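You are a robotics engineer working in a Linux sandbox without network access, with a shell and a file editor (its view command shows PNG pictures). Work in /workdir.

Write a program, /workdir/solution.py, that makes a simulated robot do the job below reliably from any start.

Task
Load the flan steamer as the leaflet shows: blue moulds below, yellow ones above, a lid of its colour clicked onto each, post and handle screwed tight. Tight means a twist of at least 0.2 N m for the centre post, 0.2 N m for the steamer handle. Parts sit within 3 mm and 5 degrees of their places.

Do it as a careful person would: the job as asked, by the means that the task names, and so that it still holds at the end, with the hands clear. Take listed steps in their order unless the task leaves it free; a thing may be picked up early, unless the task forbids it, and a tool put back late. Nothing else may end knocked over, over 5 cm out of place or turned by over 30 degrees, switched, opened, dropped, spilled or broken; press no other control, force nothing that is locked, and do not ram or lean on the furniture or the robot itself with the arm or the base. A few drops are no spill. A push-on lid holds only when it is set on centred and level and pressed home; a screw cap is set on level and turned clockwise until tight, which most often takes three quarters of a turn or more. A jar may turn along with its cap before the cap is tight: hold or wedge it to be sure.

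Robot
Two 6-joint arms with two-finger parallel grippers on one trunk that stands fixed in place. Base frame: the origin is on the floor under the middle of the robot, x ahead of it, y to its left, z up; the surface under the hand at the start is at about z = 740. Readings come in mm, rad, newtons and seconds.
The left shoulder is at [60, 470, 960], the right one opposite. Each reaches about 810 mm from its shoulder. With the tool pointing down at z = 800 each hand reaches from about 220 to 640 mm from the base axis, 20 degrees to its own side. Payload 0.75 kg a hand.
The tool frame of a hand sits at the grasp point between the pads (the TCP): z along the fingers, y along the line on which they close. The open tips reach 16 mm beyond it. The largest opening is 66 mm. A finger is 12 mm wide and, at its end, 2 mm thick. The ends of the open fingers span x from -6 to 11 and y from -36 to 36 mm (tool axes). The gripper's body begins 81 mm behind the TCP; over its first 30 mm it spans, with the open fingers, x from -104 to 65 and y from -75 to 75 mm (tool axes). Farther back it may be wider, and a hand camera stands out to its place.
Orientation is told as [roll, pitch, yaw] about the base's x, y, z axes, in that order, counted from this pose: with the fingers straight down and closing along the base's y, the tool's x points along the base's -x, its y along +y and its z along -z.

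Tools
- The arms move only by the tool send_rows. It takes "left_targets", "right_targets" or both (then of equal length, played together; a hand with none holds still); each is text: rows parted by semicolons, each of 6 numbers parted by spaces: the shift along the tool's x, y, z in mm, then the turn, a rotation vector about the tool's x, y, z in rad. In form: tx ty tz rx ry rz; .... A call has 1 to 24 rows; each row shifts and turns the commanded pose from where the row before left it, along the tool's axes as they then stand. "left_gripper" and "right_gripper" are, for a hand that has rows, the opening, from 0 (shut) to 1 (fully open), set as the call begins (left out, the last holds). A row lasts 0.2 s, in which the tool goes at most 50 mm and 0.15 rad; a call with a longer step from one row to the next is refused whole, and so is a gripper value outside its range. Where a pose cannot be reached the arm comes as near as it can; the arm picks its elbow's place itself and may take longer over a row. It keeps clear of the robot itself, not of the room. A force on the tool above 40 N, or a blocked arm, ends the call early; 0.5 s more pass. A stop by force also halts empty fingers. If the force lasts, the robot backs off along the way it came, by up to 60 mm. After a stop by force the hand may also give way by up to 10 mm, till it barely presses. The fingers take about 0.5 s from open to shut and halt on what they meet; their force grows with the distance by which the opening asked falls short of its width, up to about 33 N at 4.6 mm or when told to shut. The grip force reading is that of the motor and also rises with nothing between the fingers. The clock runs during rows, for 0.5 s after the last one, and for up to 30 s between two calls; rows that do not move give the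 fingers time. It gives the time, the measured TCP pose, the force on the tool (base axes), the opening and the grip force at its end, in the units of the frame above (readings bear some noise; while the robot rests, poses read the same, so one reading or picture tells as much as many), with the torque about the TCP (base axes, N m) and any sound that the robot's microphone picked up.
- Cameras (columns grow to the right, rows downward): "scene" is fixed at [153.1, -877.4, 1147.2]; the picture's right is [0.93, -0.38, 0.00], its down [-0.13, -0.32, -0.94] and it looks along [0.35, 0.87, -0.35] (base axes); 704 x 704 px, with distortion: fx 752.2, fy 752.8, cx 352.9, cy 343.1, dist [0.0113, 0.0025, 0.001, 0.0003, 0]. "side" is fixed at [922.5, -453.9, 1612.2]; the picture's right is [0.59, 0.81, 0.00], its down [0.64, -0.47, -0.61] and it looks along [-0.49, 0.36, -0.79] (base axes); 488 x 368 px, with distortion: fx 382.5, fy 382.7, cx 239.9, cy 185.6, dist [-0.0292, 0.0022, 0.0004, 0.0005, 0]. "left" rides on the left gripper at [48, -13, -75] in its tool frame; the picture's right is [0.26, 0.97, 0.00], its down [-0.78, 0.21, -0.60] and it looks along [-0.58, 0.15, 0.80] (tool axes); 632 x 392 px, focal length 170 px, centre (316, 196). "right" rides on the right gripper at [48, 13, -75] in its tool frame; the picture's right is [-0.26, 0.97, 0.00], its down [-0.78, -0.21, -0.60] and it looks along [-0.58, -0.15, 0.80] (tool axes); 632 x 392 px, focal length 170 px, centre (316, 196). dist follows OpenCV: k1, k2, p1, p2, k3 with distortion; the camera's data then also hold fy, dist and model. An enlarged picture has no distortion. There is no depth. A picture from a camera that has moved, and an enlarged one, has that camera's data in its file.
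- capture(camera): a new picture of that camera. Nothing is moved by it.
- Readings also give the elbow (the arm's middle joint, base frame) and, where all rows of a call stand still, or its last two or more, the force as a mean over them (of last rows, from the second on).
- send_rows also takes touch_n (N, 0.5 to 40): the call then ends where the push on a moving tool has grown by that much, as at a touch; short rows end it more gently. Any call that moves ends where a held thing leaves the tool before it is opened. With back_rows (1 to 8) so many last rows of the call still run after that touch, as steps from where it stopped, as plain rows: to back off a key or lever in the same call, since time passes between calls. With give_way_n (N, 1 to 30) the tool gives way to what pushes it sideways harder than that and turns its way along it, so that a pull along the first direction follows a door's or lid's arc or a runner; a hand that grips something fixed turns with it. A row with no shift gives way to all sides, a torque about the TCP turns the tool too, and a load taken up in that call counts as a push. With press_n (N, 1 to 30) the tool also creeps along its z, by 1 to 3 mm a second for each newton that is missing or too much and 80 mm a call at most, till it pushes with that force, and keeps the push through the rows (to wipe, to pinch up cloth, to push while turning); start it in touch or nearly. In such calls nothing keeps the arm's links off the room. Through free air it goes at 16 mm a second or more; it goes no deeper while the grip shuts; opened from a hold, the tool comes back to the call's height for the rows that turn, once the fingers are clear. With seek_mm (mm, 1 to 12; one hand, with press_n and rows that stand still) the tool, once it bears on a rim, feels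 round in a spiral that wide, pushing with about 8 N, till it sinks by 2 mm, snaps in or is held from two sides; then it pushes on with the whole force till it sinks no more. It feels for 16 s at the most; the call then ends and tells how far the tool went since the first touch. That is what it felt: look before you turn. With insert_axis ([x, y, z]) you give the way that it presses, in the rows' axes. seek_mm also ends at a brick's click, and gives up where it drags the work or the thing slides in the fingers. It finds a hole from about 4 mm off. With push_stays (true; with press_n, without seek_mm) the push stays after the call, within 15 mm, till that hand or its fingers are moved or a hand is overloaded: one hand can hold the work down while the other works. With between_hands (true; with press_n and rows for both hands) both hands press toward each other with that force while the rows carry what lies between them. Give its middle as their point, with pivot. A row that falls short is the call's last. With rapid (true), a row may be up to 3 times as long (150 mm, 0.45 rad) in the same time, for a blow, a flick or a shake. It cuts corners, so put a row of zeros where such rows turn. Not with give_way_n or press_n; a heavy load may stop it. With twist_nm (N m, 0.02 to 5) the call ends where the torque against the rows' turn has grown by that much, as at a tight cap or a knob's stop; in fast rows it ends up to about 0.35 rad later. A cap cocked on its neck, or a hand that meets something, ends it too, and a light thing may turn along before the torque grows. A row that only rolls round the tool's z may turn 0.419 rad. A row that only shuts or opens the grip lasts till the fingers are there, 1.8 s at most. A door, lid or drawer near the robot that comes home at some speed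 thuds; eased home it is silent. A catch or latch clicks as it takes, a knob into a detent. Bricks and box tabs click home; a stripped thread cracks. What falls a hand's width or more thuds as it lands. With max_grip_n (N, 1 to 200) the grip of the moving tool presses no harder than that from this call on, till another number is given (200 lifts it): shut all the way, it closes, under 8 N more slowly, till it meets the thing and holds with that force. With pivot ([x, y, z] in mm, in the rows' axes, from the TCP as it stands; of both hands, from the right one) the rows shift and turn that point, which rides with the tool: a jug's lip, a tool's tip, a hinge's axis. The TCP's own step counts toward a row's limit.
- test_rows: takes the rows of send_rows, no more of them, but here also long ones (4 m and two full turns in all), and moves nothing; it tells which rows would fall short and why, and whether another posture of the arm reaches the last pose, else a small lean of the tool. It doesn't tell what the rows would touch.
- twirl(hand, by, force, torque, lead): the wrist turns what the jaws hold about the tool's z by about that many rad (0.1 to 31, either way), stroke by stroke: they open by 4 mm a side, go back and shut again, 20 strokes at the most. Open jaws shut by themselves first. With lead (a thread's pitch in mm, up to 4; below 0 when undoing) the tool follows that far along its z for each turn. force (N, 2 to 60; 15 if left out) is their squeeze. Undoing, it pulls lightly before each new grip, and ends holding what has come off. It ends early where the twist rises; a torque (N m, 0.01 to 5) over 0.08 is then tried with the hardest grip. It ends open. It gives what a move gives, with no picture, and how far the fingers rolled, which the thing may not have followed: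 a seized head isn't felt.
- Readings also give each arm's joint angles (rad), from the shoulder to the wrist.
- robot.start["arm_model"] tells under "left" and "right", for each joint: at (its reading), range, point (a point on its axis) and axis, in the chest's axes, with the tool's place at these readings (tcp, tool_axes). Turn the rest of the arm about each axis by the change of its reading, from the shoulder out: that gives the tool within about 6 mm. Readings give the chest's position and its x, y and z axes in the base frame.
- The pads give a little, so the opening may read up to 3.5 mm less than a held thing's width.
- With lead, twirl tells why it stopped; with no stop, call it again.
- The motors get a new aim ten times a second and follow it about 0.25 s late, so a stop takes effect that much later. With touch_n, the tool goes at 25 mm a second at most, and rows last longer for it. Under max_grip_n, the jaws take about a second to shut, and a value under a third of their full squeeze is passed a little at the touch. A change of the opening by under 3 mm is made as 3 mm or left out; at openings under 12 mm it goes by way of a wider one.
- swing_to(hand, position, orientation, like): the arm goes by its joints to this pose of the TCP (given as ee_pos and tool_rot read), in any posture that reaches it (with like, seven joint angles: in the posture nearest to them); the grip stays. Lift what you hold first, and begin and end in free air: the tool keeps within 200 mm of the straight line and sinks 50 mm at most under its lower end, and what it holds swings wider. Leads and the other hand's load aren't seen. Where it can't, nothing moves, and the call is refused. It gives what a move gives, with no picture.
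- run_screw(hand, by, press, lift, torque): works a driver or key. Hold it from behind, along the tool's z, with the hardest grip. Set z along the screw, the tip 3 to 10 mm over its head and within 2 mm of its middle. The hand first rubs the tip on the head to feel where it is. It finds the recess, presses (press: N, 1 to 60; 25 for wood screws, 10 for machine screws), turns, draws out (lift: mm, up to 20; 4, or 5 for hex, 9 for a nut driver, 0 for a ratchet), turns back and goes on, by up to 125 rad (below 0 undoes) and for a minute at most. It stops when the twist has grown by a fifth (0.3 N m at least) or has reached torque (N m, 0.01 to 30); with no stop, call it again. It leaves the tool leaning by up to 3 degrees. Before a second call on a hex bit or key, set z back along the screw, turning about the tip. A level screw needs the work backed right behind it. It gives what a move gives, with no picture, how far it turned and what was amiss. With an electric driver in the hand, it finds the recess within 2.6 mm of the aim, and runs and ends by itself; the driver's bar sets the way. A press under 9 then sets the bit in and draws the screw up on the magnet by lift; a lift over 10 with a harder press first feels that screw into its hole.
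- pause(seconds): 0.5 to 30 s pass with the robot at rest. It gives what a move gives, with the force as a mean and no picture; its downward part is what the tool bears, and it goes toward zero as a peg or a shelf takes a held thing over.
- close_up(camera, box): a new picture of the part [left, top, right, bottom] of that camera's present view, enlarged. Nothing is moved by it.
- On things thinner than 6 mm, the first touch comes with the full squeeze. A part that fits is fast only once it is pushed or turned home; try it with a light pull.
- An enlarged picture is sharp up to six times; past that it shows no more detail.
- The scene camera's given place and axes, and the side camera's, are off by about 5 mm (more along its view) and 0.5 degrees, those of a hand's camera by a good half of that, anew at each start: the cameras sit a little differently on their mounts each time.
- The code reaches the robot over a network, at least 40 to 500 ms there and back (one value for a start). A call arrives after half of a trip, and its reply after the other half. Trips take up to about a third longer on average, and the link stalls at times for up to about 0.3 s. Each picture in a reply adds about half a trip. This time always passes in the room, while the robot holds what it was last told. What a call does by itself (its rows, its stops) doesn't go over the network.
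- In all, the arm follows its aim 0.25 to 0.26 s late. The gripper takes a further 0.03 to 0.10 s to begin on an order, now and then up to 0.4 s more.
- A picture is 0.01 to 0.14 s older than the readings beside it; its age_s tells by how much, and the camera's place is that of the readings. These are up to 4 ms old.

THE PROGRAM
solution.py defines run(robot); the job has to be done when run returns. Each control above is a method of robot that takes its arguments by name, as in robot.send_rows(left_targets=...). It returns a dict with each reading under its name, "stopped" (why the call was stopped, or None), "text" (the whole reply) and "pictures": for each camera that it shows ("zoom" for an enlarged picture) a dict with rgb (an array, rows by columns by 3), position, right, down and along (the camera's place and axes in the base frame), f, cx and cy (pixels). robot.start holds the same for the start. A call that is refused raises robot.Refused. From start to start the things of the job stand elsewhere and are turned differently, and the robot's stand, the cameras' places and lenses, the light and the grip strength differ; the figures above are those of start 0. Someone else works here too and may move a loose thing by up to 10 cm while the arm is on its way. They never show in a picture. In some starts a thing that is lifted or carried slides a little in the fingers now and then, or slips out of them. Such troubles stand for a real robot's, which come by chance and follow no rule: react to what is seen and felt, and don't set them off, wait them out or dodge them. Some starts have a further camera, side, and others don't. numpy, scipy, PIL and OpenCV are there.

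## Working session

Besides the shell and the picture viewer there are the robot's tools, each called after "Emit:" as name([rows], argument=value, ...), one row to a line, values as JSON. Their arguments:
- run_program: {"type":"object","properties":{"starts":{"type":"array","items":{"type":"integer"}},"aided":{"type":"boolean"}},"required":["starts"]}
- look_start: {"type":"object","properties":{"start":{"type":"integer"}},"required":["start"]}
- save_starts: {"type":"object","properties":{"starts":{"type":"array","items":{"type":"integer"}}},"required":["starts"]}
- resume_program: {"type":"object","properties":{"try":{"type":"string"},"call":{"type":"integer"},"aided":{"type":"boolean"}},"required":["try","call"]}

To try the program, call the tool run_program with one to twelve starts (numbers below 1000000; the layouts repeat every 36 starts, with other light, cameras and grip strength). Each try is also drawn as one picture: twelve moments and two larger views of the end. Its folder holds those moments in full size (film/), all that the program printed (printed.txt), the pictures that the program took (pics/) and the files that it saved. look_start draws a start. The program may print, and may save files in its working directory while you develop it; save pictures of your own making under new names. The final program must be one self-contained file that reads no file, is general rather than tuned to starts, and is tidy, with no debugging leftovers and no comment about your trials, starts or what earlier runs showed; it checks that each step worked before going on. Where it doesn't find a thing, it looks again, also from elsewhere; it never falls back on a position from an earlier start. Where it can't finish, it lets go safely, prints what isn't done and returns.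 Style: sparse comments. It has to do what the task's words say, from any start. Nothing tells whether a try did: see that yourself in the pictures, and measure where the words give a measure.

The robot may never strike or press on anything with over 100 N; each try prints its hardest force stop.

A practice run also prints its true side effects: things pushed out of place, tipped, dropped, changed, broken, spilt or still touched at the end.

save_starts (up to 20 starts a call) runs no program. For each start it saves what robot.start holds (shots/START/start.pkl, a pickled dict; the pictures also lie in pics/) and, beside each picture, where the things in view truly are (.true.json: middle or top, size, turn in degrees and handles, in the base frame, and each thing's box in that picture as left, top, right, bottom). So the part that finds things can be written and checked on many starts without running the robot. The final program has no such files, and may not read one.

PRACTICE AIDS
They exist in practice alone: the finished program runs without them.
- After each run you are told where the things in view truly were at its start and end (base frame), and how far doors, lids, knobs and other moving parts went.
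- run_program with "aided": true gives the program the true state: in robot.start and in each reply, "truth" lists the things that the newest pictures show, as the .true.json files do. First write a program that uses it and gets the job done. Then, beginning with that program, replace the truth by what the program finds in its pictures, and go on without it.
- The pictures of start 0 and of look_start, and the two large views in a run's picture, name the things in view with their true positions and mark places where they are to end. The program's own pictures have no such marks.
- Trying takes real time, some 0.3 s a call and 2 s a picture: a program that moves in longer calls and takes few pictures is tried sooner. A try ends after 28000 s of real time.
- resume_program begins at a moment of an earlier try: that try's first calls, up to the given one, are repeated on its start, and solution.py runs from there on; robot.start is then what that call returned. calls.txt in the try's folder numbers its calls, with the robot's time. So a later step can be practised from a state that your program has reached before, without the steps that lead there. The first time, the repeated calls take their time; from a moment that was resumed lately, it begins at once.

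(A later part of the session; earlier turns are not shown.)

Emit:
run_program(starts=[0], aided=true)

```text
start 0: the program crashed; ended at 278 s after 273 calls; force stops 0; side effects: none; picture: runs/019_start0/film.png
truly, at the start (base frame, mm): steamer pan middle [440.0, 80.0, 764.0], turned -90.0 degrees; flan rack middle [510.0, 324.0, 750.0], turned -89.0 degrees; flan mould middle [306.0, 184.0, 762.0], turned -89.0 degrees; flan mould middle [312.0, -145.0, 762.0], turned -89.0 degrees; flan mould middle [359.0, 421.0, 762.0], turned -58.0 degrees; flan rack middle [512.0, -170.0, 750.0], turned -5.0 degrees; flan mould middle [301.0, -53.0, 762.0], turned -88.0 degrees; flan mould middle [301.0, 326.0, 762.0], turned -92.0 degrees; flan mould middle [300.0, -240.0, 762.0], turned -73.0 degrees; flan lid middle [316.0, -363.0, 752.0], turned 139.0 degrees; flan lid middle [578.0, 483.0, 752.0], turned -174.0 degrees; flan lid middle [587.0, -368.0, 752.0], turned -104.0 degrees; centre post middle [626.0, 94.0, 803.0], turned -98.0 degrees; flan lid middle [342.0, 598.0, 752.0], turned -42.0 degrees; flan lid middle [460.0, -343.0, 752.0], turned -107.0 degrees; flan lid middle [462.0, 497.0, 752.0], turned -25.0 degrees
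truly, at the end (base frame, mm): steamer pan middle [440.0, 80.0, 764.0], turned -90.0 degrees; flan rack middle [510.0, 324.0, 750.0], turned -89.0 degrees; flan mould middle [303.0, 203.0, 762.0], turned 150.0 degrees; flan mould middle [414.0, 34.0, 783.0], turned -88.0 degrees; flan mould middle [359.0, 421.0, 762.0], turned -58.0 degrees; flan rack middle [440.0, 81.0, 768.0], turned 31.0 degrees; flan mould middle [301.0, -53.0, 762.0], turned -88.0 degrees; flan mould middle [301.0, 326.0, 762.0], turned -92.0 degrees; flan mould middle [300.0, -240.0, 762.0], turned -73.0 degrees; flan lid middle [316.0, -363.0, 752.0], turned 139.0 degrees; flan lid middle [578.0, 483.0, 752.0], turned -174.0 degrees; flan lid middle [587.0, -368.0, 752.0], turned -104.0 degrees; centre post middle [626.0, 94.0, 803.0], turned -98.0 degrees; flan lid middle [342.0, 598.0, 752.0], turned -42.0 degrees; flan lid middle [460.0, -343.0, 752.0], turned -107.0 degrees; flan lid middle [462.0, 497.0, 752.0], turned -25.0 degrees
hand can't reach [310. 188. 784.].
While setting a blue mould in its place: the left hand can't reach [319. 168. 895.].
While setting a blue mould in its place: the left hand can't reach [317. 158. 895.].
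While setting a blue mould in its place: the left hand can't reach [316. 149. 894.].
While setting a blue mould in its place: the left hand can't reach [316. 140. 894.].
While setting a blue mould in its place: the left hand can't reach [315. 132. 892.].
While setting a blue mould in its place: the left hand can't reach [315. 124. 891.].
While setting a blue mould in its place: the left hand can't reach [315. 116. 890.].
While setting a blue mould in its place: the left hand can't reach [316. 108. 889.].
While setting a blue mould in its place: the left hand can't reach [317.  99. 890.].
While setting a blue mould in its place: the left hand can't reach [321.  91. 891.].
While setting a blue mould in its place: the left hand can't reach [325.  83. 892.].
While setting a blue mould in its place: the left hand can't reach [329.  74. 894.].
While setting a blue mould in its place: the left hand can't reach [333.  66. 895.].
While setting a blue mould in its place: the left hand can't reach [338.  58. 897.].
While setting a blue mould in its place: the left hand can't reach [345.  50. 900.].
While setting a blue mould in its place: the left hand can't reach [351.  42. 902.].
While setting a blue mould in its place: the left hand can't reach [358.  35. 905.].
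While setting a blue mould in its place: the left hand can't reach [365.  27. 908.].
While setting a blue mould in its place: the left hand can't reach [373.  20. 911.].
Traceback (most recent call last):
  File "solution.py", line 1745, in run
    job.withdraw()
    ~~~~~~~~~~~~^^
  File "solution.py", line 1587, in withdraw
    self.park(arm)
    ~~~~~~~~~^^^^^
  File "solution.py", line 829, in park
    self.cross(arm, frame((300, 540 * arm.side, TABLE + 270), tool_axes(0.3 * arm.side, 0)), FULL_WIDTH)
    ~~~~~~~~~~^^^^^^^^^^^^^^^^^^^^^^^^^^^^^^^^^^^^^^^^^^^^^^^^^^^^^^^^^^^^^^^^^^^^^^^^^^^^^^^^^^^^^^^^^^
  File "solution.py", line 861, in cross
    raise Trouble(f"the {arm.name} hand has no way to {goal[:3, 3].round()}")
<run_path>.Trouble: the left hand has no way to [ 300.  540. 1010.]
```

```bash
cd /workdir/runs/019_start0; head -8 printed.txt; grep -v "^  move\|TEXT" log.txt | cut -c1-190 | head -170
```

```text
While setting a blue mould in its place: the blue mould slipped out of the fingers.
While setting a blue mould in its place: the fingers missed the blue mould.
While setting a blue mould in its place: the blue mould is not where it was.
While setting a blue mould in its place: the left hand has no way to [347. 217. 814.].
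While setting a blue mould in its place: the left hand has no way to [299. 193. 814.].
While setting a blue mould in its place: the left hand can't reach [310. 188. 784.].
While setting a blue mould in its place: the left hand can't reach [319. 168. 895.].
While setting a blue mould in its place: the left hand can't reach [317. 158. 895.].
mount left [ 5.3 -2.2 -5.4  0.2  0.2 -0.1] 0.96
mount right [-0.3  0.2 -3.6  0.   0.2 -0.1] 0.97
  v001 pan | [441.6 100.  751.6] lean 4.7 yaw 0.0 sh 0.83 n 370
  v002 pan | [448.1  67.3 740.6] lean 0.2 yaw 0.0 sh 0.84 n 369
heading -4.0
  v003 found rack 0.97 | [ 507.8 -191.   742.9] lean 0.5 yaw -39.2 sh 0.97 n 309
  v004 found rack 0.07 | [792.1 104.2 741.2] lean 0.2 yaw -10.4 sh 0.15 n 355
  v005 found rack 0.12 | [ 767.5 -242.   737.8] lean 0.2 yaw -2.8 sh 0.13 n 249
  v006 found yellow mould 0.91 | [303.8 -58.2 738.3] lean 0.1 yaw 0.2 sh 0.94 n 169
  v007 found yellow lid 0.91 | [ 446.7 -356.8  738.9] lean 0.7 yaw -3.3 sh 0.93 n 76
  v008 found yellow lid -0.01 | [807.8   0.1 743.1] lean 1.3 yaw 1.1 sh 0.29 n 106
  v009 found yellow mould 0.62 | [317.2 322.6 737.1] lean 0.4 yaw 0.2 sh 0.79 n 57
  v010 found blue lid 0.82 | [ 573.9 -383.7  737.9] lean 0.4 yaw -1.8 sh 0.99 n 68
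  v011 found blue mould 0.86 | [315.5 179.4 738.5] lean 0.2 yaw 2.8 sh 0.91 n 187
  v012 found blue mould -0.05 | [756.3 -17.7 738.5] lean 1.3 yaw -0.1 sh 0.25 n 232
  v013 found handle 0.66 | [615.7  -2.9 753.4] lean 0.3 yaw -8.8 sh 0.66 n 117
  v014 post by stand 0.44 | [629.8  75.5 752.6] lean 0.0 yaw -4.1 sh 0.82 n 111
  v015 found rack 0.09 | [ 526.6 -165.9  741. ] lean 0.3 yaw -38.2 sh 0.09 n 103
  v016 found blue lid 0.72 | [ 581.4 -376.   737.3] lean 1.3 yaw -0.1 sh 0.88 n 77
  v017 pan | [427.6  71.7 741.6] lean 3.5 yaw -0.0 sh 0.80 n 354
  v018 pan | [446.8  89.1 740.9] lean 0.2 yaw 0.0 sh 0.81 n 355
heading 0.0
shift [  0.3 -22.4  -0.2]
  v019 found rack 0.98 | [514.7 309.1 742.7] lean 0.8 yaw 0.0 sh 0.98 n 314
  v020 found yellow lid 0.90 | [470.8 482.7 739.7] lean 0.1 yaw -0.0 sh 0.93 n 83
  v021 found yellow mould 0.55 | [ 300.7 -253.2  739.2] lean 0.2 yaw -0.0 sh 0.67 n 144
  v022 found yellow lid 0.01 | [818.  -70.6 739.9] lean 1.0 yaw 0.1 sh 0.28 n 90
  v023 found blue lid 0.95 | [585.4 468.1 739.8] lean 0.1 yaw -0.0 sh 0.99 n 91
  v024 found blue mould 0.42 | [ 313.5 -157.9  739. ] lean 0.1 yaw -2.2 sh 0.78 n 152
  v025 found blue mould 0.01 | [764.5 -36.5 736.4] lean 0.7 yaw 2.3 sh 0.34 n 211
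  v026 found yellow lid 0.95 | [342.7 584.3 739. ] lean 0.5 yaw 0.0 sh 0.99 n 96
  v027 found yellow lid -0.17 | [764.6  58.5 739.7] lean 1.7 yaw 0.4 sh 0.16 n 61
  v028 found blue mould 0.83 | [356.8 405.1 738.6] lean 0.2 yaw 0.0 sh 0.90 n 147
  v029 found blue mould -0.16 | [475.6 680.1 739.2] lean 0.4 yaw 0.0 sh 0.02 n 266
  v030 found blue mould -0.04 | [385.9 614.4 742.3] lean 0.5 yaw -0.1 sh 0.07 n 218
  v031 found blue mould -0.09 | [440.  615.7 739.3] lean 0.4 yaw 0.0 sh 0.05 n 247
  v032 found blue mould -0.09 | [719.  622.1 741.1] lean 0.2 yaw -0.0 sh 0.05 n 242
  v033 found blue mould -0.12 | [784.7 622.4 738.7] lean 0.2 yaw 0.0 sh 0.06 n 260
  v034 found blue mould -0.06 | [680.1 622.6 740.7] lean 0.0 yaw 0.0 sh 0.05 n 218
  v035 found yellow lid -0.16 | [847.8 -99.2 741.6] lean 2.6 yaw -0.1 sh 0.23 n 77
  v036 found yellow mould 0.76 | [302.5 310.8 739.5] lean 0.2 yaw 0.0 sh 0.93 n 188
  v037 found yellow lid -0.19 | [803.   51.3 737.9] lean 1.1 yaw 7.3 sh 0.20 n 89
  v038 found blue lid -0.02 | [ 306.8 -139.   737.1] lean 0.9 yaw 0.3 sh 0.36 n 25
  v039 found yellow mould -0.17 | [823.  -77.3 739.6] lean 0.2 yaw -0.0 sh 0.25 n 180
  v040 found blue mould -0.20 | [771.8 164.7 741.4] lean 1.4 yaw 0.1 sh 0.09 n 217
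  v041 found blue mould -0.15 | [687.6 126.4 739.8] lean 1.5 yaw 0.2 sh 0.18 n 232
  v042 found blue mould -0.03 | [614.6 127.4 736.7] lean 0.7 yaw 5.0 sh 0.12 n 172
  v043 found blue mould -0.05 | [671.2  24.8 740.1] lean 0.3 yaw 0.1 sh 0.08 n 96
  v044 found blue mould -0.19 | [718.   20.  741.1] lean 3.0 yaw 0.2 sh 0.20 n 67
  v045 found yellow mould -0.01 | [ 765.1 -203.8  742.1] lean 0.7 yaw -0.2 sh 0.28 n 208
  v046 found yellow lid 0.55 | [ 463.2 -358.6  742.8] lean 0.4 yaw -0.0 sh 1.00 n 43
  v047 found yellow mould -0.09 | [835.1 -58.1 738.5] lean 1.9 yaw 0.0 sh 0.28 n 209
  v048 found yellow lid 0.04 | [ 795.6 -217.1  740.5] lean 2.6 yaw 0.9 sh 0.33 n 87
  v049 found blue mould 0.07 | [784.  -40.5 736.7] lean 3.0 yaw 0.4 sh 0.42 n 213
  v050 found yellow mould -0.05 | [834.1 -58.3 738.9] lean 1.5 yaw -0.0 sh 0.30 n 209
  v051 found blue mould -0.21 | [ 708.8 -160.3  740.2] lean 1.4 yaw -0.2 sh 0.17 n 220
  v052 found blue mould -0.15 | [694.7  -6.9 740.6] lean 1.7 yaw -0.1 sh 0.16 n 186
  v053 found yellow lid -0.11 | [818.  -73.4 735.9] lean 0.8 yaw 8.6 sh 0.20 n 120
  v054 found yellow lid -0.22 | [792.   90.6 739.9] lean 0.3 yaw -0.7 sh 0.12 n 145
  v055 found blue mould 0.01 | [761.1 -30.5 738.8] lean 1.8 yaw -0.2 sh 0.32 n 271
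  v056 found blue mould -0.13 | [719.4  -4.7 741.3] lean 0.8 yaw -0.0 sh 0.19 n 284
  v057 found blue mould 0.03 | [762.3 -32.1 737. ] lean 2.4 yaw -0.1 sh 0.34 n 273
  v058 found blue mould -0.21 | [ 491.7 -407.8  740.3] lean 0.5 yaw 0.0 sh 0.12 n 125
  v059 found yellow lid -0.06 | [840.9  10.5 743.5] lean 1.8 yaw 0.7 sh 0.26 n 98
  v060 found yellow mould 0.98 | [ 292.6 -245.6  740.9] lean 0.6 yaw -0.0 sh 1.00 n 81
  v061 found blue mould -0.05 | [780.2  -3.1 737.9] lean 2.6 yaw -2.2 sh 0.28 n 222
  v062 found blue lid 0.51 | [598.8 465.8 739.8] lean 0.2 yaw -0.0 sh 1.00 n 45
  v063 found blue lid 0.42 | [ 573.8 -385.3  740.3] lean 0.4 yaw 0.0 sh 1.00 n 39
  v064 found blue mould -0.21 | [690.1 -47.2 740.3] lean 0.1 yaw 0.2 sh 0.14 n 247
  v065 found blue mould -0.30 | [612.5 500.4 739.6] lean 0.1 yaw -0.0 sh 0.05 n 155
  v066 found blue mould -0.14 | [576.8  11.3 742.9] lean 1.6 yaw 0.7 sh 0.08 n 273
  v067 found blue mould -0.09 | [759.7  -1.2 739.2] lean 4.1 yaw 0.2 sh 0.22 n 279
  v068 found blue mould -0.18 | [714.3 -39.4 737.2] lean 1.9 yaw 2.5 sh 0.13 n 289
  v069 found blue mould -0.09 | [ 712.1 -169.3  735.5] lean 3.9 yaw 1.6 sh 0.22 n 255
  v070 found blue mould -0.11 | [761.   -0.7 737.4] lean 2.5 yaw -0.2 sh 0.20 n 278
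  v071 found blue lid 0.89 | [ 310.2 -366.9  738.6] lean 1.2 yaw 0.0 sh 0.90 n 112
  v072 found blue mould 0.81 | [ 314.2 -150.   743.2] lean 0.3 yaw -1.7 sh 0.92 n 198
THING pan [447.8  66.8 740.3] yaw -4.0 steamer pan [  7.8 -13.2   0.8]
THING rack [ 507.6 -186.8  741.6] yaw -38.6 flan rack [ -4.4 -16.8   1.6]
THING yellow mould [302.3 -58.  738.9] yaw 0.6 flan mould [ 1.3 -5.  -0.6]
THING blue mould [315.4 179.5 738.7] yaw 2.8 flan mould [ 9.4 -4.5 -0.8]
THING handle [615.7  -2.9 753.4] yaw -8.8
THING post [629.8  75.5 752.6] yaw -4.1 centre post [  3.8 -18.5  -0.9]
THING stand [615.7  -2.9 740. ] yaw 82.0
THING blue lid [ 580.3 -376.6  737.6] yaw -0.2 flan lid [-6.9 -8.7 -2. ]
THING rack [515.5 309.2 742.3] yaw 0.0 flan rack [  5.6 -14.8   2.3]
THING yellow lid [470.3 483.1 739.9] yaw 0.0 flan lid [  8.3 -13.9   0.3]
THING blue lid [585.3 468.3 739.9] yaw 0.0 flan lid [  7.3 -14.7   0.4]
THING yellow lid [342.6 584.  739.2] yaw 0.0 flan lid [  0.5 -14.1  -0.3]
THING blue mould [357.2 405.2 739. ] yaw -0.0 flan mould [ -1.8 -15.7  -0.5]
THING yellow mould [302.6 310.8 739.6] yaw 0.0 flan mould [  1.5 -15.1   0.1]
THING yellow lid [ 462.7 -357.7  741.4] yaw -0.0 flan lid [  2.6 -14.7   1.8]
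THING yellow mould [ 292.5 -245.6  740.8] yaw -0.0 flan mould [-7.6 -5.8  1.3]
THING blue lid [ 309.9 -367.1  738.9] yaw -0.0 flan lid [-6.3 -4.3 -0.6]
THING blue mould [ 314.4 -150.8  742.5] yaw -1.8 flan mould [ 2.4 -5.9  3. ]
TRUTH pan(440.0 80.0 740.0 y-90.0 t0.0)
MARK finding the parts call 107 t 75.0 {'swing_to': (2, 2), 'send_rows': (19, 47), 'capture': (16, 22), 'close_up': (70, 77)}
MOUNT rack [ 507.6 -186.8  741.6] right tilt 25.0 [ 0.  0. 18.]
  v073 family pan 1 | [439.9  72.1 742.8] lean 0.4 yaw -4.0 sh 0.90 n 307
  v074 family pan 1 | [440.   72.2 740.5] lean 0.3 yaw -3.6 sh 0.93 n 270
  v075 sight rack | [ 507.3 -178.1  742.1] lean 0.5 yaw -36.8 sh 0.89 n 240
  v076 sight rack | [ 506.4 -178.3  741.2] lean 0.5 yaw -36.8 sh 0.93 n 281
  v077 sight rack | [ 507.1 -178.6  741.7] lean 0.5 yaw -36.9 sh 0.93 n 294
gripped rack 21.1 32.9
  v078 held rack | [ 504.9 -179.4  760.3] lean 0.6 yaw -36.7 sh 0.95 n 244
   slid [-0.3  0.1  0.1 -0.1 -0.6 -0.1] w 21.1
  v079 held rack | [437.4  74.5 803.7] lean 0.4 yaw -13.1 sh 0.93 n 199
   slid [ 0.1 -0.   0.   0.   0.1  0. ] w 21.1
  v080 family pan 3 | [440.   72.4 740. ] lean 0.0 yaw -3.3 sh 0.00 n 0
   off [-2.7  2.1 45.4 -0.3  0.2]
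  v081 held rack | [438.7  73.2 790.4] lean 0.3 yaw -13.2 sh 0.95 n 245
   slid [-0.1  0.   0.   0.  -0.  -0. ] w 21.1
   off [-1.4  0.8 32.1 -0.3  0. ]
  v082 held rack | [439.7  72.4 788.6] lean 0.1 yaw -13.1 sh 0.95 n 244
   slid [-0.  0. -0.  0.  0. -0.] w 21.1
   off [-0.4  0.  30.3 -0.1  0. ]
   down 0 21.39 [0.1, 1.4, 0.8]
  v083 held rack | [440.3  71.7 758.7] lean 0.3 yaw -13.3 sh 0.99 n 183
   slid [ 0.1 -0.  -0.1 -0.1  0.2  0. ] w 21.1
   off [ 0.2 -0.7  0.4 -0.3 -0. ]
  v084 check rack | [439.3  72.6 758.9] lean 0.3 yaw -13.2 sh 0.91 n 241
   placed [-0.8  0.2  0.6 -0.1  0.3  0.1]
TRUTH pan(440.0 80.0 740.0 y-90.0 t0.0) rack(440.0 81.0 758.0 y18.0 t0.0)
MARK setting a rack in its place call 133 t 101.2 {'swing_to': (2, 2), 'send_rows': (34, 84), 'capture': (18, 26), 'close_up': (79, 88)}
ALIGN left 0.0 2.75 13.21
  v085 family rack 1 | [447.5  68.2 759. ] lean 0.4 yaw -12.3 sh 0.92 n 204
  v086 family rack 1 | [448.   68.5 759.2] lean 0.4 yaw -12.4 sh 0.92 n 243
gripped rack 20.7 33.0
  v087 family rack 1 | [447.9  69.2 758.7] lean 0.3 yaw -0.3 sh 0.91 n 194
  v088 family rack 1 | [447.8  69.6 758.5] lean 0.2 yaw -0.2 sh 0.89 n 218
   skew -0.22
TRUTH pan(440.0 80.0 740.0 y-90.0 t0.0) rack(440.0 81.0 758.0 y30.0 t0.0)
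MARK turning the rack call 145 t 118.7 {'swing_to': (2, 2), 'send_rows': (42, 108), 'capture': (18, 26), 'close_up': (83, 94)}
MOUNT blue mould [ 314.4 -150.8  742.5] right tilt 15.0 [-27.  -46.8   3. ]
  v089 sight blue mould | [ 308.5 -152.   741.1] lean 0.1 yaw -1.8 sh 0.88 n 221
  v090 sight blue mould | [ 309.1 -152.4  740.9] lean 0.1 yaw -1.8 sh 0.95 n 340
gripped blue mould 54.1 33.1
  v091 held blue mould | [ 309.6 -148.4  764.6] lean 0.3 yaw -1.5 sh 0.93 n 279
   slid [-1.3 -0.  -0.1  0.1  0.  -0. ] w 54.1
  v092 held blue mould | [422.   21.1 785.2] lean 0.5 yaw 0.4 sh 0.86 n 187
   slid [ 0.1  0.1  0.1 -0.1  0.1  0. ] w 54.1
  v093 family rack 1 | [441.3  72.4 759.1] lean 0.2 yaw -1.2 sh 0.92 n 154
   off [ 8.6 -5.1 23.1 -0.5  0.1]
  v094 held blue mould | [412.   23.5 768.5] lean 0.8 yaw -1.8 sh 0.81 n 231
   slid [-0.  -0.1 -0.1  0.1 -0.  -0. ] w 54.1
  v095 family rack 1 | [440.6  72.  758.3] lean 0.2 yaw -1.4 sh 0.88 n 255
   off [-0.5 -2.4  7.   0.2  0.7]
  v096 held blue mould | [412.6  24.5 772.2] lean 0.3 yaw -1.3 sh 0.93 n 225
   slid [-0. -0.  0.  0. -0. -0.] w 54.1
  v097 family rack 1 | [440.1  72.7 759.1] lean 0.1 yaw -1.2 sh 0.88 n 246
   off [ 0.5 -2.  10.1 -0.2  0.1]
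  v098 held blue mould | [415.   27.9 773.9] lean 0.5 yaw -1.3 sh 0.89 n 221
   slid [-0.  0.  0. -0. -0.  0.] w 54.1
  v099 family rack 1 | [441.   72.4 759.5] lean 0.1 yaw -1.3 sh 0.90 n 232
   off [ 2.1  1.6 11.3  0.4 -0.4]
  v100 held blue mould | [410.5  23.7 769.5] lean 1.0 yaw -1.2 sh 0.80 n 231
   slid [ 0.8  0.  -0.7  0.1  0.6 -0. ] w 54.1
  v101 family rack 1 | [439.9  72.8 758.9] lean 0.1 yaw -1.2 sh 0.89 n 258
   off [-1.5 -2.9  7.6 -0.8  0.4]
   down 0 -0.45 [-0.7, -1.7, 3.3]
  v102 held blue mould | [414.3  26.3 760.9] lean 0.5 yaw -1.2 sh 0.89 n 223
   slid [-1.   0.   0.9 -0.1 -0.8  0. ] w 54.1
  v103 family rack 1 | [441.2  71.7 758.7] lean 0.5 yaw -1.0 sh 0.90 n 257
   off [ 1.   0.9 -0.3  0.1 -0.1]
  v104 family rack 1 | [440.5  72.  759.2] lean 0.2 yaw -1.0 sh 0.91 n 287
  v105 check blue mould | [413.5  26.4 762. ] lean 0.3 yaw -1.3 sh 0.90 n 237
   placed [ 0.9  0.6 -0.2 -0.3 -0.1 -0. ]
TRUTH pan(440.0 80.0 740.0 y-90.0 t0.0) mould(414.0 34.0 761.0 y-88.0 t0.0) rack(440.0 81.0 758.0 y31.0 t0.0)
MARK setting a blue mould in its place call 169 t 144.8 {'swing_to': (2, 2), 'send_rows': (56, 145), 'capture': (18, 26), 'close_up': (93, 107)}
MOUNT blue mould [315.4 179.5 738.7] left tilt 15.0 [54.  0.  3.]
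```

View /workdir/runs/019_start0/film.png

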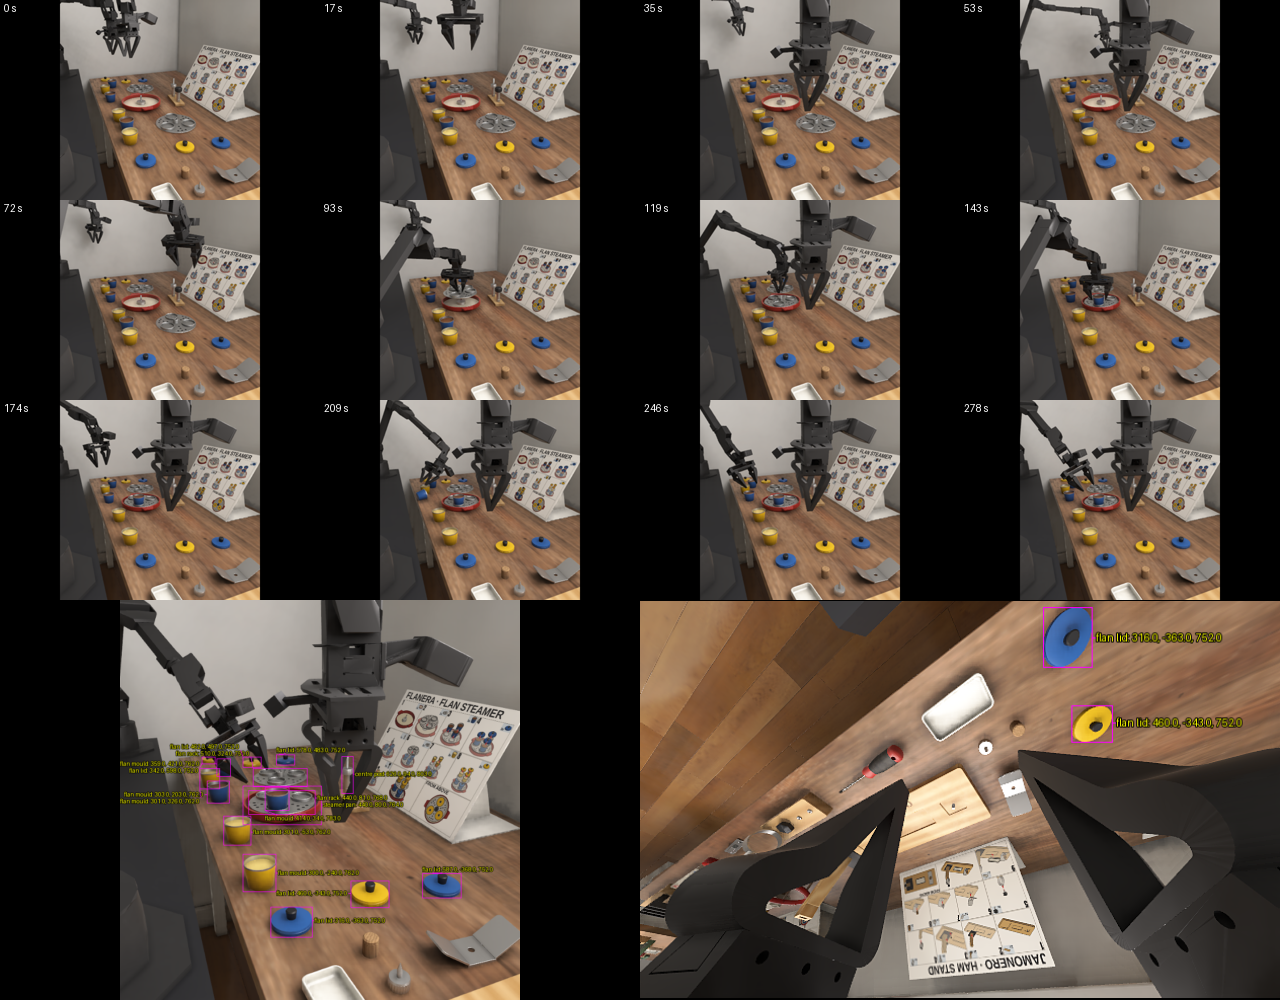

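```bash
cd /workdir/runs/019_start0; grep -n "MOUNT blue mould \[315" log.txt; sed -n '/MOUNT blue mould \[315/,$p' log.txt | cut -c1-200 | grep -v "^TRUTH\|^MARK" | head -90; sed -n '/^MOUNT blue mould \[ 314/,/^MOUNT blue mould \[315/p' log.txt | grep "  move" | cut -c1-200
```

```text
220:MOUNT blue mould [315.4 179.5 738.7] left tilt 15.0 [54.  0.  3.]
MOUNT blue mould [315.4 179.5 738.7] left tilt 15.0 [54.  0.  3.]
  move r 19 [ 1.   0.6 -0.4] dq [ 2. -0.  2.  2. -6. -5.] by [-1238. -1192.  1110.     3.   364.     5.] F [0.7, 1.0, -2.6]
  move l 14 [ 1.8  0.5 -0.1] dq [ -6.   3.  -4.   4.   3. -11.] by [1181.  491.  121.    7. -874.   50.] F [-3.7, 3.6, 1.4]
  v106 sight blue mould | [312.5 170.6 740.2] lean 0.2 yaw 2.8 sh 0.91 n 219
  move l 3 [-0.6  1.4 -1.7] dq [-1.  3.  4.  0. -3. -3.] by [  32.   86.   10.  -23. -101.   53.] F [1.5, -0.1, 1.6]
  v107 sight blue mould | [312.9 170.3 740.5] lean 0.2 yaw 2.9 sh 0.97 n 335
  move l 3 [-1.1  0.6  0.6] dq [ 0. -4.  4.  9.  2. -3.] by [  0.  70.   2.   0. -76.   0.] F [1.9, -1.1, 2.5]
gripped blue mould 54.9 33.1
  TEXT 159.9 ['stopped in row 3 (left hand): the held thing left the tool; the commanded pose is now the measured one'] ['stopped in row 3 (left hand)']
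TROUBLE the blue mould slipped out of the fingers
  move l 4 [ -1.2 -25.8  -0.7] dq [ 40.  53. -78.   9.  26. -10.] by [   2. -111.  -34.    0.  145.    0.] F [-0.4, 0.3, -4.1]
  move l 4 [  0.8 -22.4   0.4] dq [ 48.  50. -55. -12.  -1.  57.] by [-122. -376.  134.   36.  291. -120.] F [3.1, -4.9, -0.5]
  v108 found blue lid 0.12 | [745.1 -32.7 759.1] lean 39.0 yaw -6.3 sh 0.47 n 74
  v109 found blue mould 0.88 | [304.5 160.2 740.7] lean 0.3 yaw -0.0 sh 0.91 n 174
MOUNT blue mould [304.4 160.3 740.6] left tilt 15.0 [54.  0.  3.]
  move l 5 [ -1.4 -21.4   0.5] dq [ 41.  40. -65. -14.  29.  57.] by [  15.  278.   63.    0. -388.  -24.] F [1.2, -0.9, 2.4]
  v110 sight blue mould | [304.4 161.8 740.9] lean 0.2 yaw -0.0 sh 0.93 n 237
  move l 3 [ -0.5 -21.8   0.9] dq [ 43.  36. -68. -26.  34.  66.] by [ -44.   33.   93.   14. -132.  -54.] F [-0.9, -1.3, 2.4]
  v111 sight blue mould | [303.4 162.1 740.4] lean 0.2 yaw 0.2 sh 0.95 n 308
  move l 3 [  0.4 -19.2   0.2] dq [ 37.  34. -58. -25.  23.  66.] by [-41. -37.  70.  23. -35. -62.] F [3.1, -3.7, -2.1]
  v112 sight blue mould | [303.7 162.3 740.6] lean 0.1 yaw 0.3 sh 0.95 n 311
  move l 2 [  0.5 -17.9  -0.1] dq [ 35.  32. -55. -29.  22.  70.] by [-38. -34.  58.  28. -22. -70.] F [3.7, -3.7, -1.7]
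  v113 sight blue mould | [303.4 162.1 740.5] lean 0.1 yaw 0.4 sh 0.96 n 312
  move l 3 [  3.  -14.9   0.9] dq [ 21.  24. -48. -15.  19.  58.] by [ -34.   39.   64.   29. -103.  -69.] F [0.7, -1.1, 2.3]
gripped blue mould 0.0 25.3
TROUBLE the fingers missed the blue mould
  move l 4 [ 13.2 -15.4   4.6] dq [  0.  33. -71.  -8.  21.  38.] by [   0. -116.  -22.   15.  138.  -17.] F [-0.4, 0.9, -3.8]
MOUNT blue mould [303.4 162.1 740.4] left tilt 15.0 [54.  0.  3.]
  move l 3 [  2.5 -15.6   1.6] dq [ 21.  23. -39.  -1.  -2.  37.] by [ -47. -108.  158.   53.  -18. -149.] F [4.0, -4.1, -2.0]
  v114 sight blue mould | [328.6 144.5 740.1] lean 0.0 yaw 0.4 sh 0.06 n 209
TROUBLE the blue mould is not where it was
  move l 4 [  1.8 -20.3   6.7] dq [ 25.  24. -54.   4.   5.   2.] by [  1. -96. -51.   0. 147.   0.] F [-0.2, 0.6, -3.5]
  move l 4 [ -0.5 -16.1  -0.2] dq [ 31.  29. -29.   3. -15.  42.] by [-103. -291.  167.   21.  235. -122.] F [3.5, -4.1, 0.7]
  v115 found blue mould 0.90 | [251.3 204.  761.3] lean 81.4 yaw -1.7 sh 0.93 n 180
RELAY blue mould [251.3 204.  761.3] left [348.  215.9 740. ]
  move l 16 [  1.4 -18.2   1.1] dq [ 23.   9. -23.  42. -15.  10.] by [-344.  614. -319.  450.  526.  534.] F [2.2, -0.6, 2.2]
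  v116 sight blue mould | [251.  202.6 761.8] lean 81.3 yaw -1.6 sh 0.72 n 308
  move l 3 [ -0.4 -11.5  -0.4] dq [ 17.   3.  -7.  27. -17.  10.] by [-20.  58.  28. -34. -52. -40.] F [-1.2, 0.6, 3.4]
  v117 sight blue mould | [250.5 203.  762. ] lean 81.4 yaw -1.3 sh 0.62 n 437
  move l 2 [  1.3 -10.7   3.4] dq [ 14.  -5. -11.  23.  -8.  -1.] by [-18.  -5.  11. -26.  16.   0.] F [4.0, -4.0, -2.9]
  v118 sight blue mould | [250.5 202.9 761.6] lean 81.4 yaw -2.3 sh 0.62 n 436
  move l 2 [-1.2 -6.1  1.9] dq [ 8. -1. -3. 18.  0.  4.] by [-18.   3.  17. -15.   0. -27.] F [1.0, -1.8, 2.2]
  v119 sight blue mould | [250.8 202.6 761.7] lean 81.4 yaw -2.2 sh 0.64 n 436
  move l 4 [11.3 -7.7  2.6] dq [  4.  -2. -32.   0.  -5.   3.] by [-11. 113.  -7.   0. -87. -50.] F [-4.6, 2.2, 2.6]
gripped blue mould 54.3 32.9
  move l 3 [ 2.2 -1.6  1.1] dq [  4.  -9.   1.  -5. -12.  29.] by [ -4. -61.   8.   0.  49.  27.] F [4.9, -2.9, -6.0]
  v120 held blue mould | [254.4 190.2 788.1] lean 81.0 yaw -1.1 sh 0.79 n 337
   slid [ 1.2  1.2  0.4 -0.6  0.3  0.7] w 54.3
TROUBLE the left hand has no way to [347. 217. 814.]
  move l 4 [10.2 -7.9  4.9] dq [  2.  -0. -33.   6.  -4.  23.] by [   0. -101.   -9.  -12.   96.   54.] F [-0.5, 0.7, -5.2]
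  v121 held blue mould | [266.9 172.6 840. ] lean 79.6 yaw -0.7 sh 0.80 n 305
   slid [ 0. -0.  0. -0.  0.  0.] w 54.3
TROUBLE the left hand has no way to [299. 193. 814.]
  move l 4 [ 9.2 -5.6  4.6] dq [  2.   3. -34.  -3.  -2.  28.] by [ -4. -82. -34.   0. 103.  59.] F [0.4, 0.2, -4.5]
  v122 held blue mould | [277.7 158.1 889. ] lean 75.1 yaw 0.9 sh 0.78 n 308
   slid [-1.9 -0.2  2.1  0.2 -3.5 -0.2] w 54.3
  move l 19 [-1.5 -0.1 -2.9] dq [ 31.   4.  -4.  74. -39. -36.] by [  137.  -253.   896.  1701. -1169. -3229.] F [0.9, -0.8, 1.2]
  v123 held blue mould | [298.1 192.2 755.7] lean 0.9 yaw -73.8 sh 0.74 n 315
   slid [-0.1 -0.4 -0.6  0.2 -0.3 -0.2] w 54.3
  move l 2 [-1.9  2.1 -2.5] dq [ 25.  -1.   1.  75. -36. -34.] by [-25.  44.   1.  35.  59. -78.] F [0.8, -0.3, 2.4]
   touch 7 4.52 [0.8, -0.3, 2.4]
  move l 2 [ 8.6 -4.7  3.1] dq [ 18.  -2. -27.  40. -37. -29.] by [-25.  27.  -1. -26.  54. -18.] F [-3.0, 1.9, 2.6]
   touch 1 4.1 [-3.0, 1.9, 2.6]
  move l 4 [15.3  1.9  2.9] dq [  0.   6. -26.  70. -52. -46.] by [   0. -177.  -13. -585. -108.  605.] F [0.5, 1.0, -3.1]
MOUNT blue mould [308.6 187.5 744.1] left tilt 15.0 [54.  0.  3.]
  TEXT 233.2 ["left hand out of reach, approached as far as the arm can: row 1 (row 1: the arm can't take that pose from this posture; short by 7.0 mm and 0.052 rad)"] []
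  move l 5 [15.8 -9.9 10. ] dq [  -67.   -62.   196.  1237.  -411. -1469.] by [  119.    65.  -243. -1940.   342.  2249.] F [-3.1, 4.0, 1.4]
  v124 sight blue mould | [309.5 188.6 740.5] lean 0.2 yaw -74.7 sh 0.98 n 143
  TEXT 234.2 ["left hand out of reach, approached as far as the arm can: row 1 (row 1: the arm can't take that pose from this posture; short by 5.0 mm and 0.122 rad)"] []
  move l 5 [ 17.2 -13.6  41.3] dq [  -60.  -141.   172.  1395.  -309. -1645.] by [   60.   143.  -174. -1234.   306.  1462.] F [-1.5, 1.6, 0.7]
  v125 sight blue mould | [310.5 189.3 740.2] lean 0.2 yaw -74.8 sh 0.99 n 202
  move l 7 [ 14.1 -13.7  38.9] dq [  -56.  -138.   179.  1497.  -311. -1740.] by [   61.   142.  -172. -1403.   308.  1652.] F [-3.1, 3.7, 1.8]
  v126 sight blue mould | [310.2 188.5 740.4] lean 0.2 yaw -74.6 sh 0.99 n 224
  TEXT 238.7 ["left hand out of reach, approached as far as the arm can: row 4 (row 4: the arm can't take that pose from this posture; short by 3.0 mm and 0.035 rad)"] []
  move l 5 [ 13.6 -15.3  41.7] dq [  -55.  -145.   192.  1844.  -297. -2106.] by [   55.   138.  -178. -1490.   309.  1733.] F [-2.6, 2.6, 0.7]
  v127 sight blue mould | [309.6 188.8 739.9] lean 0.2 yaw -74.6 sh 0.99 n 198
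TROUBLE the left hand can't reach [310. 188. 784.]
TROUBLE the left hand can't reach [319. 168. 895.]
TROUBLE the left hand can't reach [317. 158. 895.]
TROUBLE the left hand can't reach [316. 149. 894.]
TROUBLE the left hand can't reach [316. 140. 894.]
TROUBLE the left hand can't reach [315. 132. 892.]
TROUBLE the left hand can't reach [315. 124. 891.]
TROUBLE the left hand can't reach [315. 116. 890.]
TROUBLE the left hand can't reach [316. 108. 889.]
TROUBLE the left hand can't reach [317.  99. 890.]
TROUBLE the left hand can't reach [321.  91. 891.]
TROUBLE the left hand can't reach [325.  83. 892.]
TROUBLE the left hand can't reach [329.  74. 894.]
TROUBLE the left hand can't reach [333.  66. 895.]
  move l 18 [-0.7  0.9  0.4] dq [-4. -2.  0.  0.  1. -4.] by [-1141. -1136.   975.     0.   163.  -167.] F [0.9, -0.3, -3.0]
  move r 15 [0.5 3.2 6.2] dq [  5. -12.  -6.  -5.   6.   7.] by [1173.  617.  -46.   21. -826.  -73.] F [-3.3, -4.1, -1.0]
  move r 3 [ 0.7 -0.2  0.2] dq [-1.  0. -1. -2.  1.  1.] by [  6.  72.  41.   0. -99.   0.] F [0.8, 0.5, 2.1]
  move r 3 [-0.3  1.6  1.2] dq [  0.  -1.  -4.  16.   5. -17.] by [  0.  65.  11.   0. -77.   0.] F [-0.2, 0.2, 1.6]
  move r 3 [ 0.6  2.2 -1.6] dq [ 2.  9. -7. -1. -3. -3.] by [  0. -66.  -9.   0.  75.   0.] F [1.0, 0.3, -5.1]
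  move r 9 [ 1.5 -1.8 -0.8] dq [-3.  2. -2. -2.  3. -2.] by [   27.   560. -1129.     0.   573.     0.] F [-5.7, -8.8, -0.3]
  move r 3 [-1.5 -2.6 -4.2] dq [-1. -1. 16.  2. -9.  2.] by [ 15.   4.  37.   0. -49.  51.] F [-1.9, -2.6, 0.8]
  move r 2 [ 0.1 -1.4  0.3] dq [-2.  2. -6.  0. 11.  0.] by [  7.  -3.  -5. -14.   0.   0.] F [-0.1, -1.4, -3.7]
  move r 2 [2.9 1.3 1.2] dq [ -3.  -1.   0.   0. -11.   1.] by [ 3.  2. -5.  0.  0.  0.] F [-3.0, -4.9, 1.4]
  move r 2 [-1.9 -1.8 -4. ] dq [1. 4. 4. 0. 2. 0.] by [ 1. -4. 10.  0.  0.  0.] F [7.0, 9.9, -3.2]
  move r 3 [ 1.7 -1.3  1.1] dq [-2.  1. -5. -2.  7.  0.] by [  0.  12.  10.   0. -38.   0.] F [-0.7, -1.7, 3.3]
  move r 4 [ 0.3  0.3 -0.6] dq [  0.  -2.   6.   0. -10.   4.] by [  0. -61. -38.   0. 100.   0.] F [1.9, 2.9, -2.6]
```

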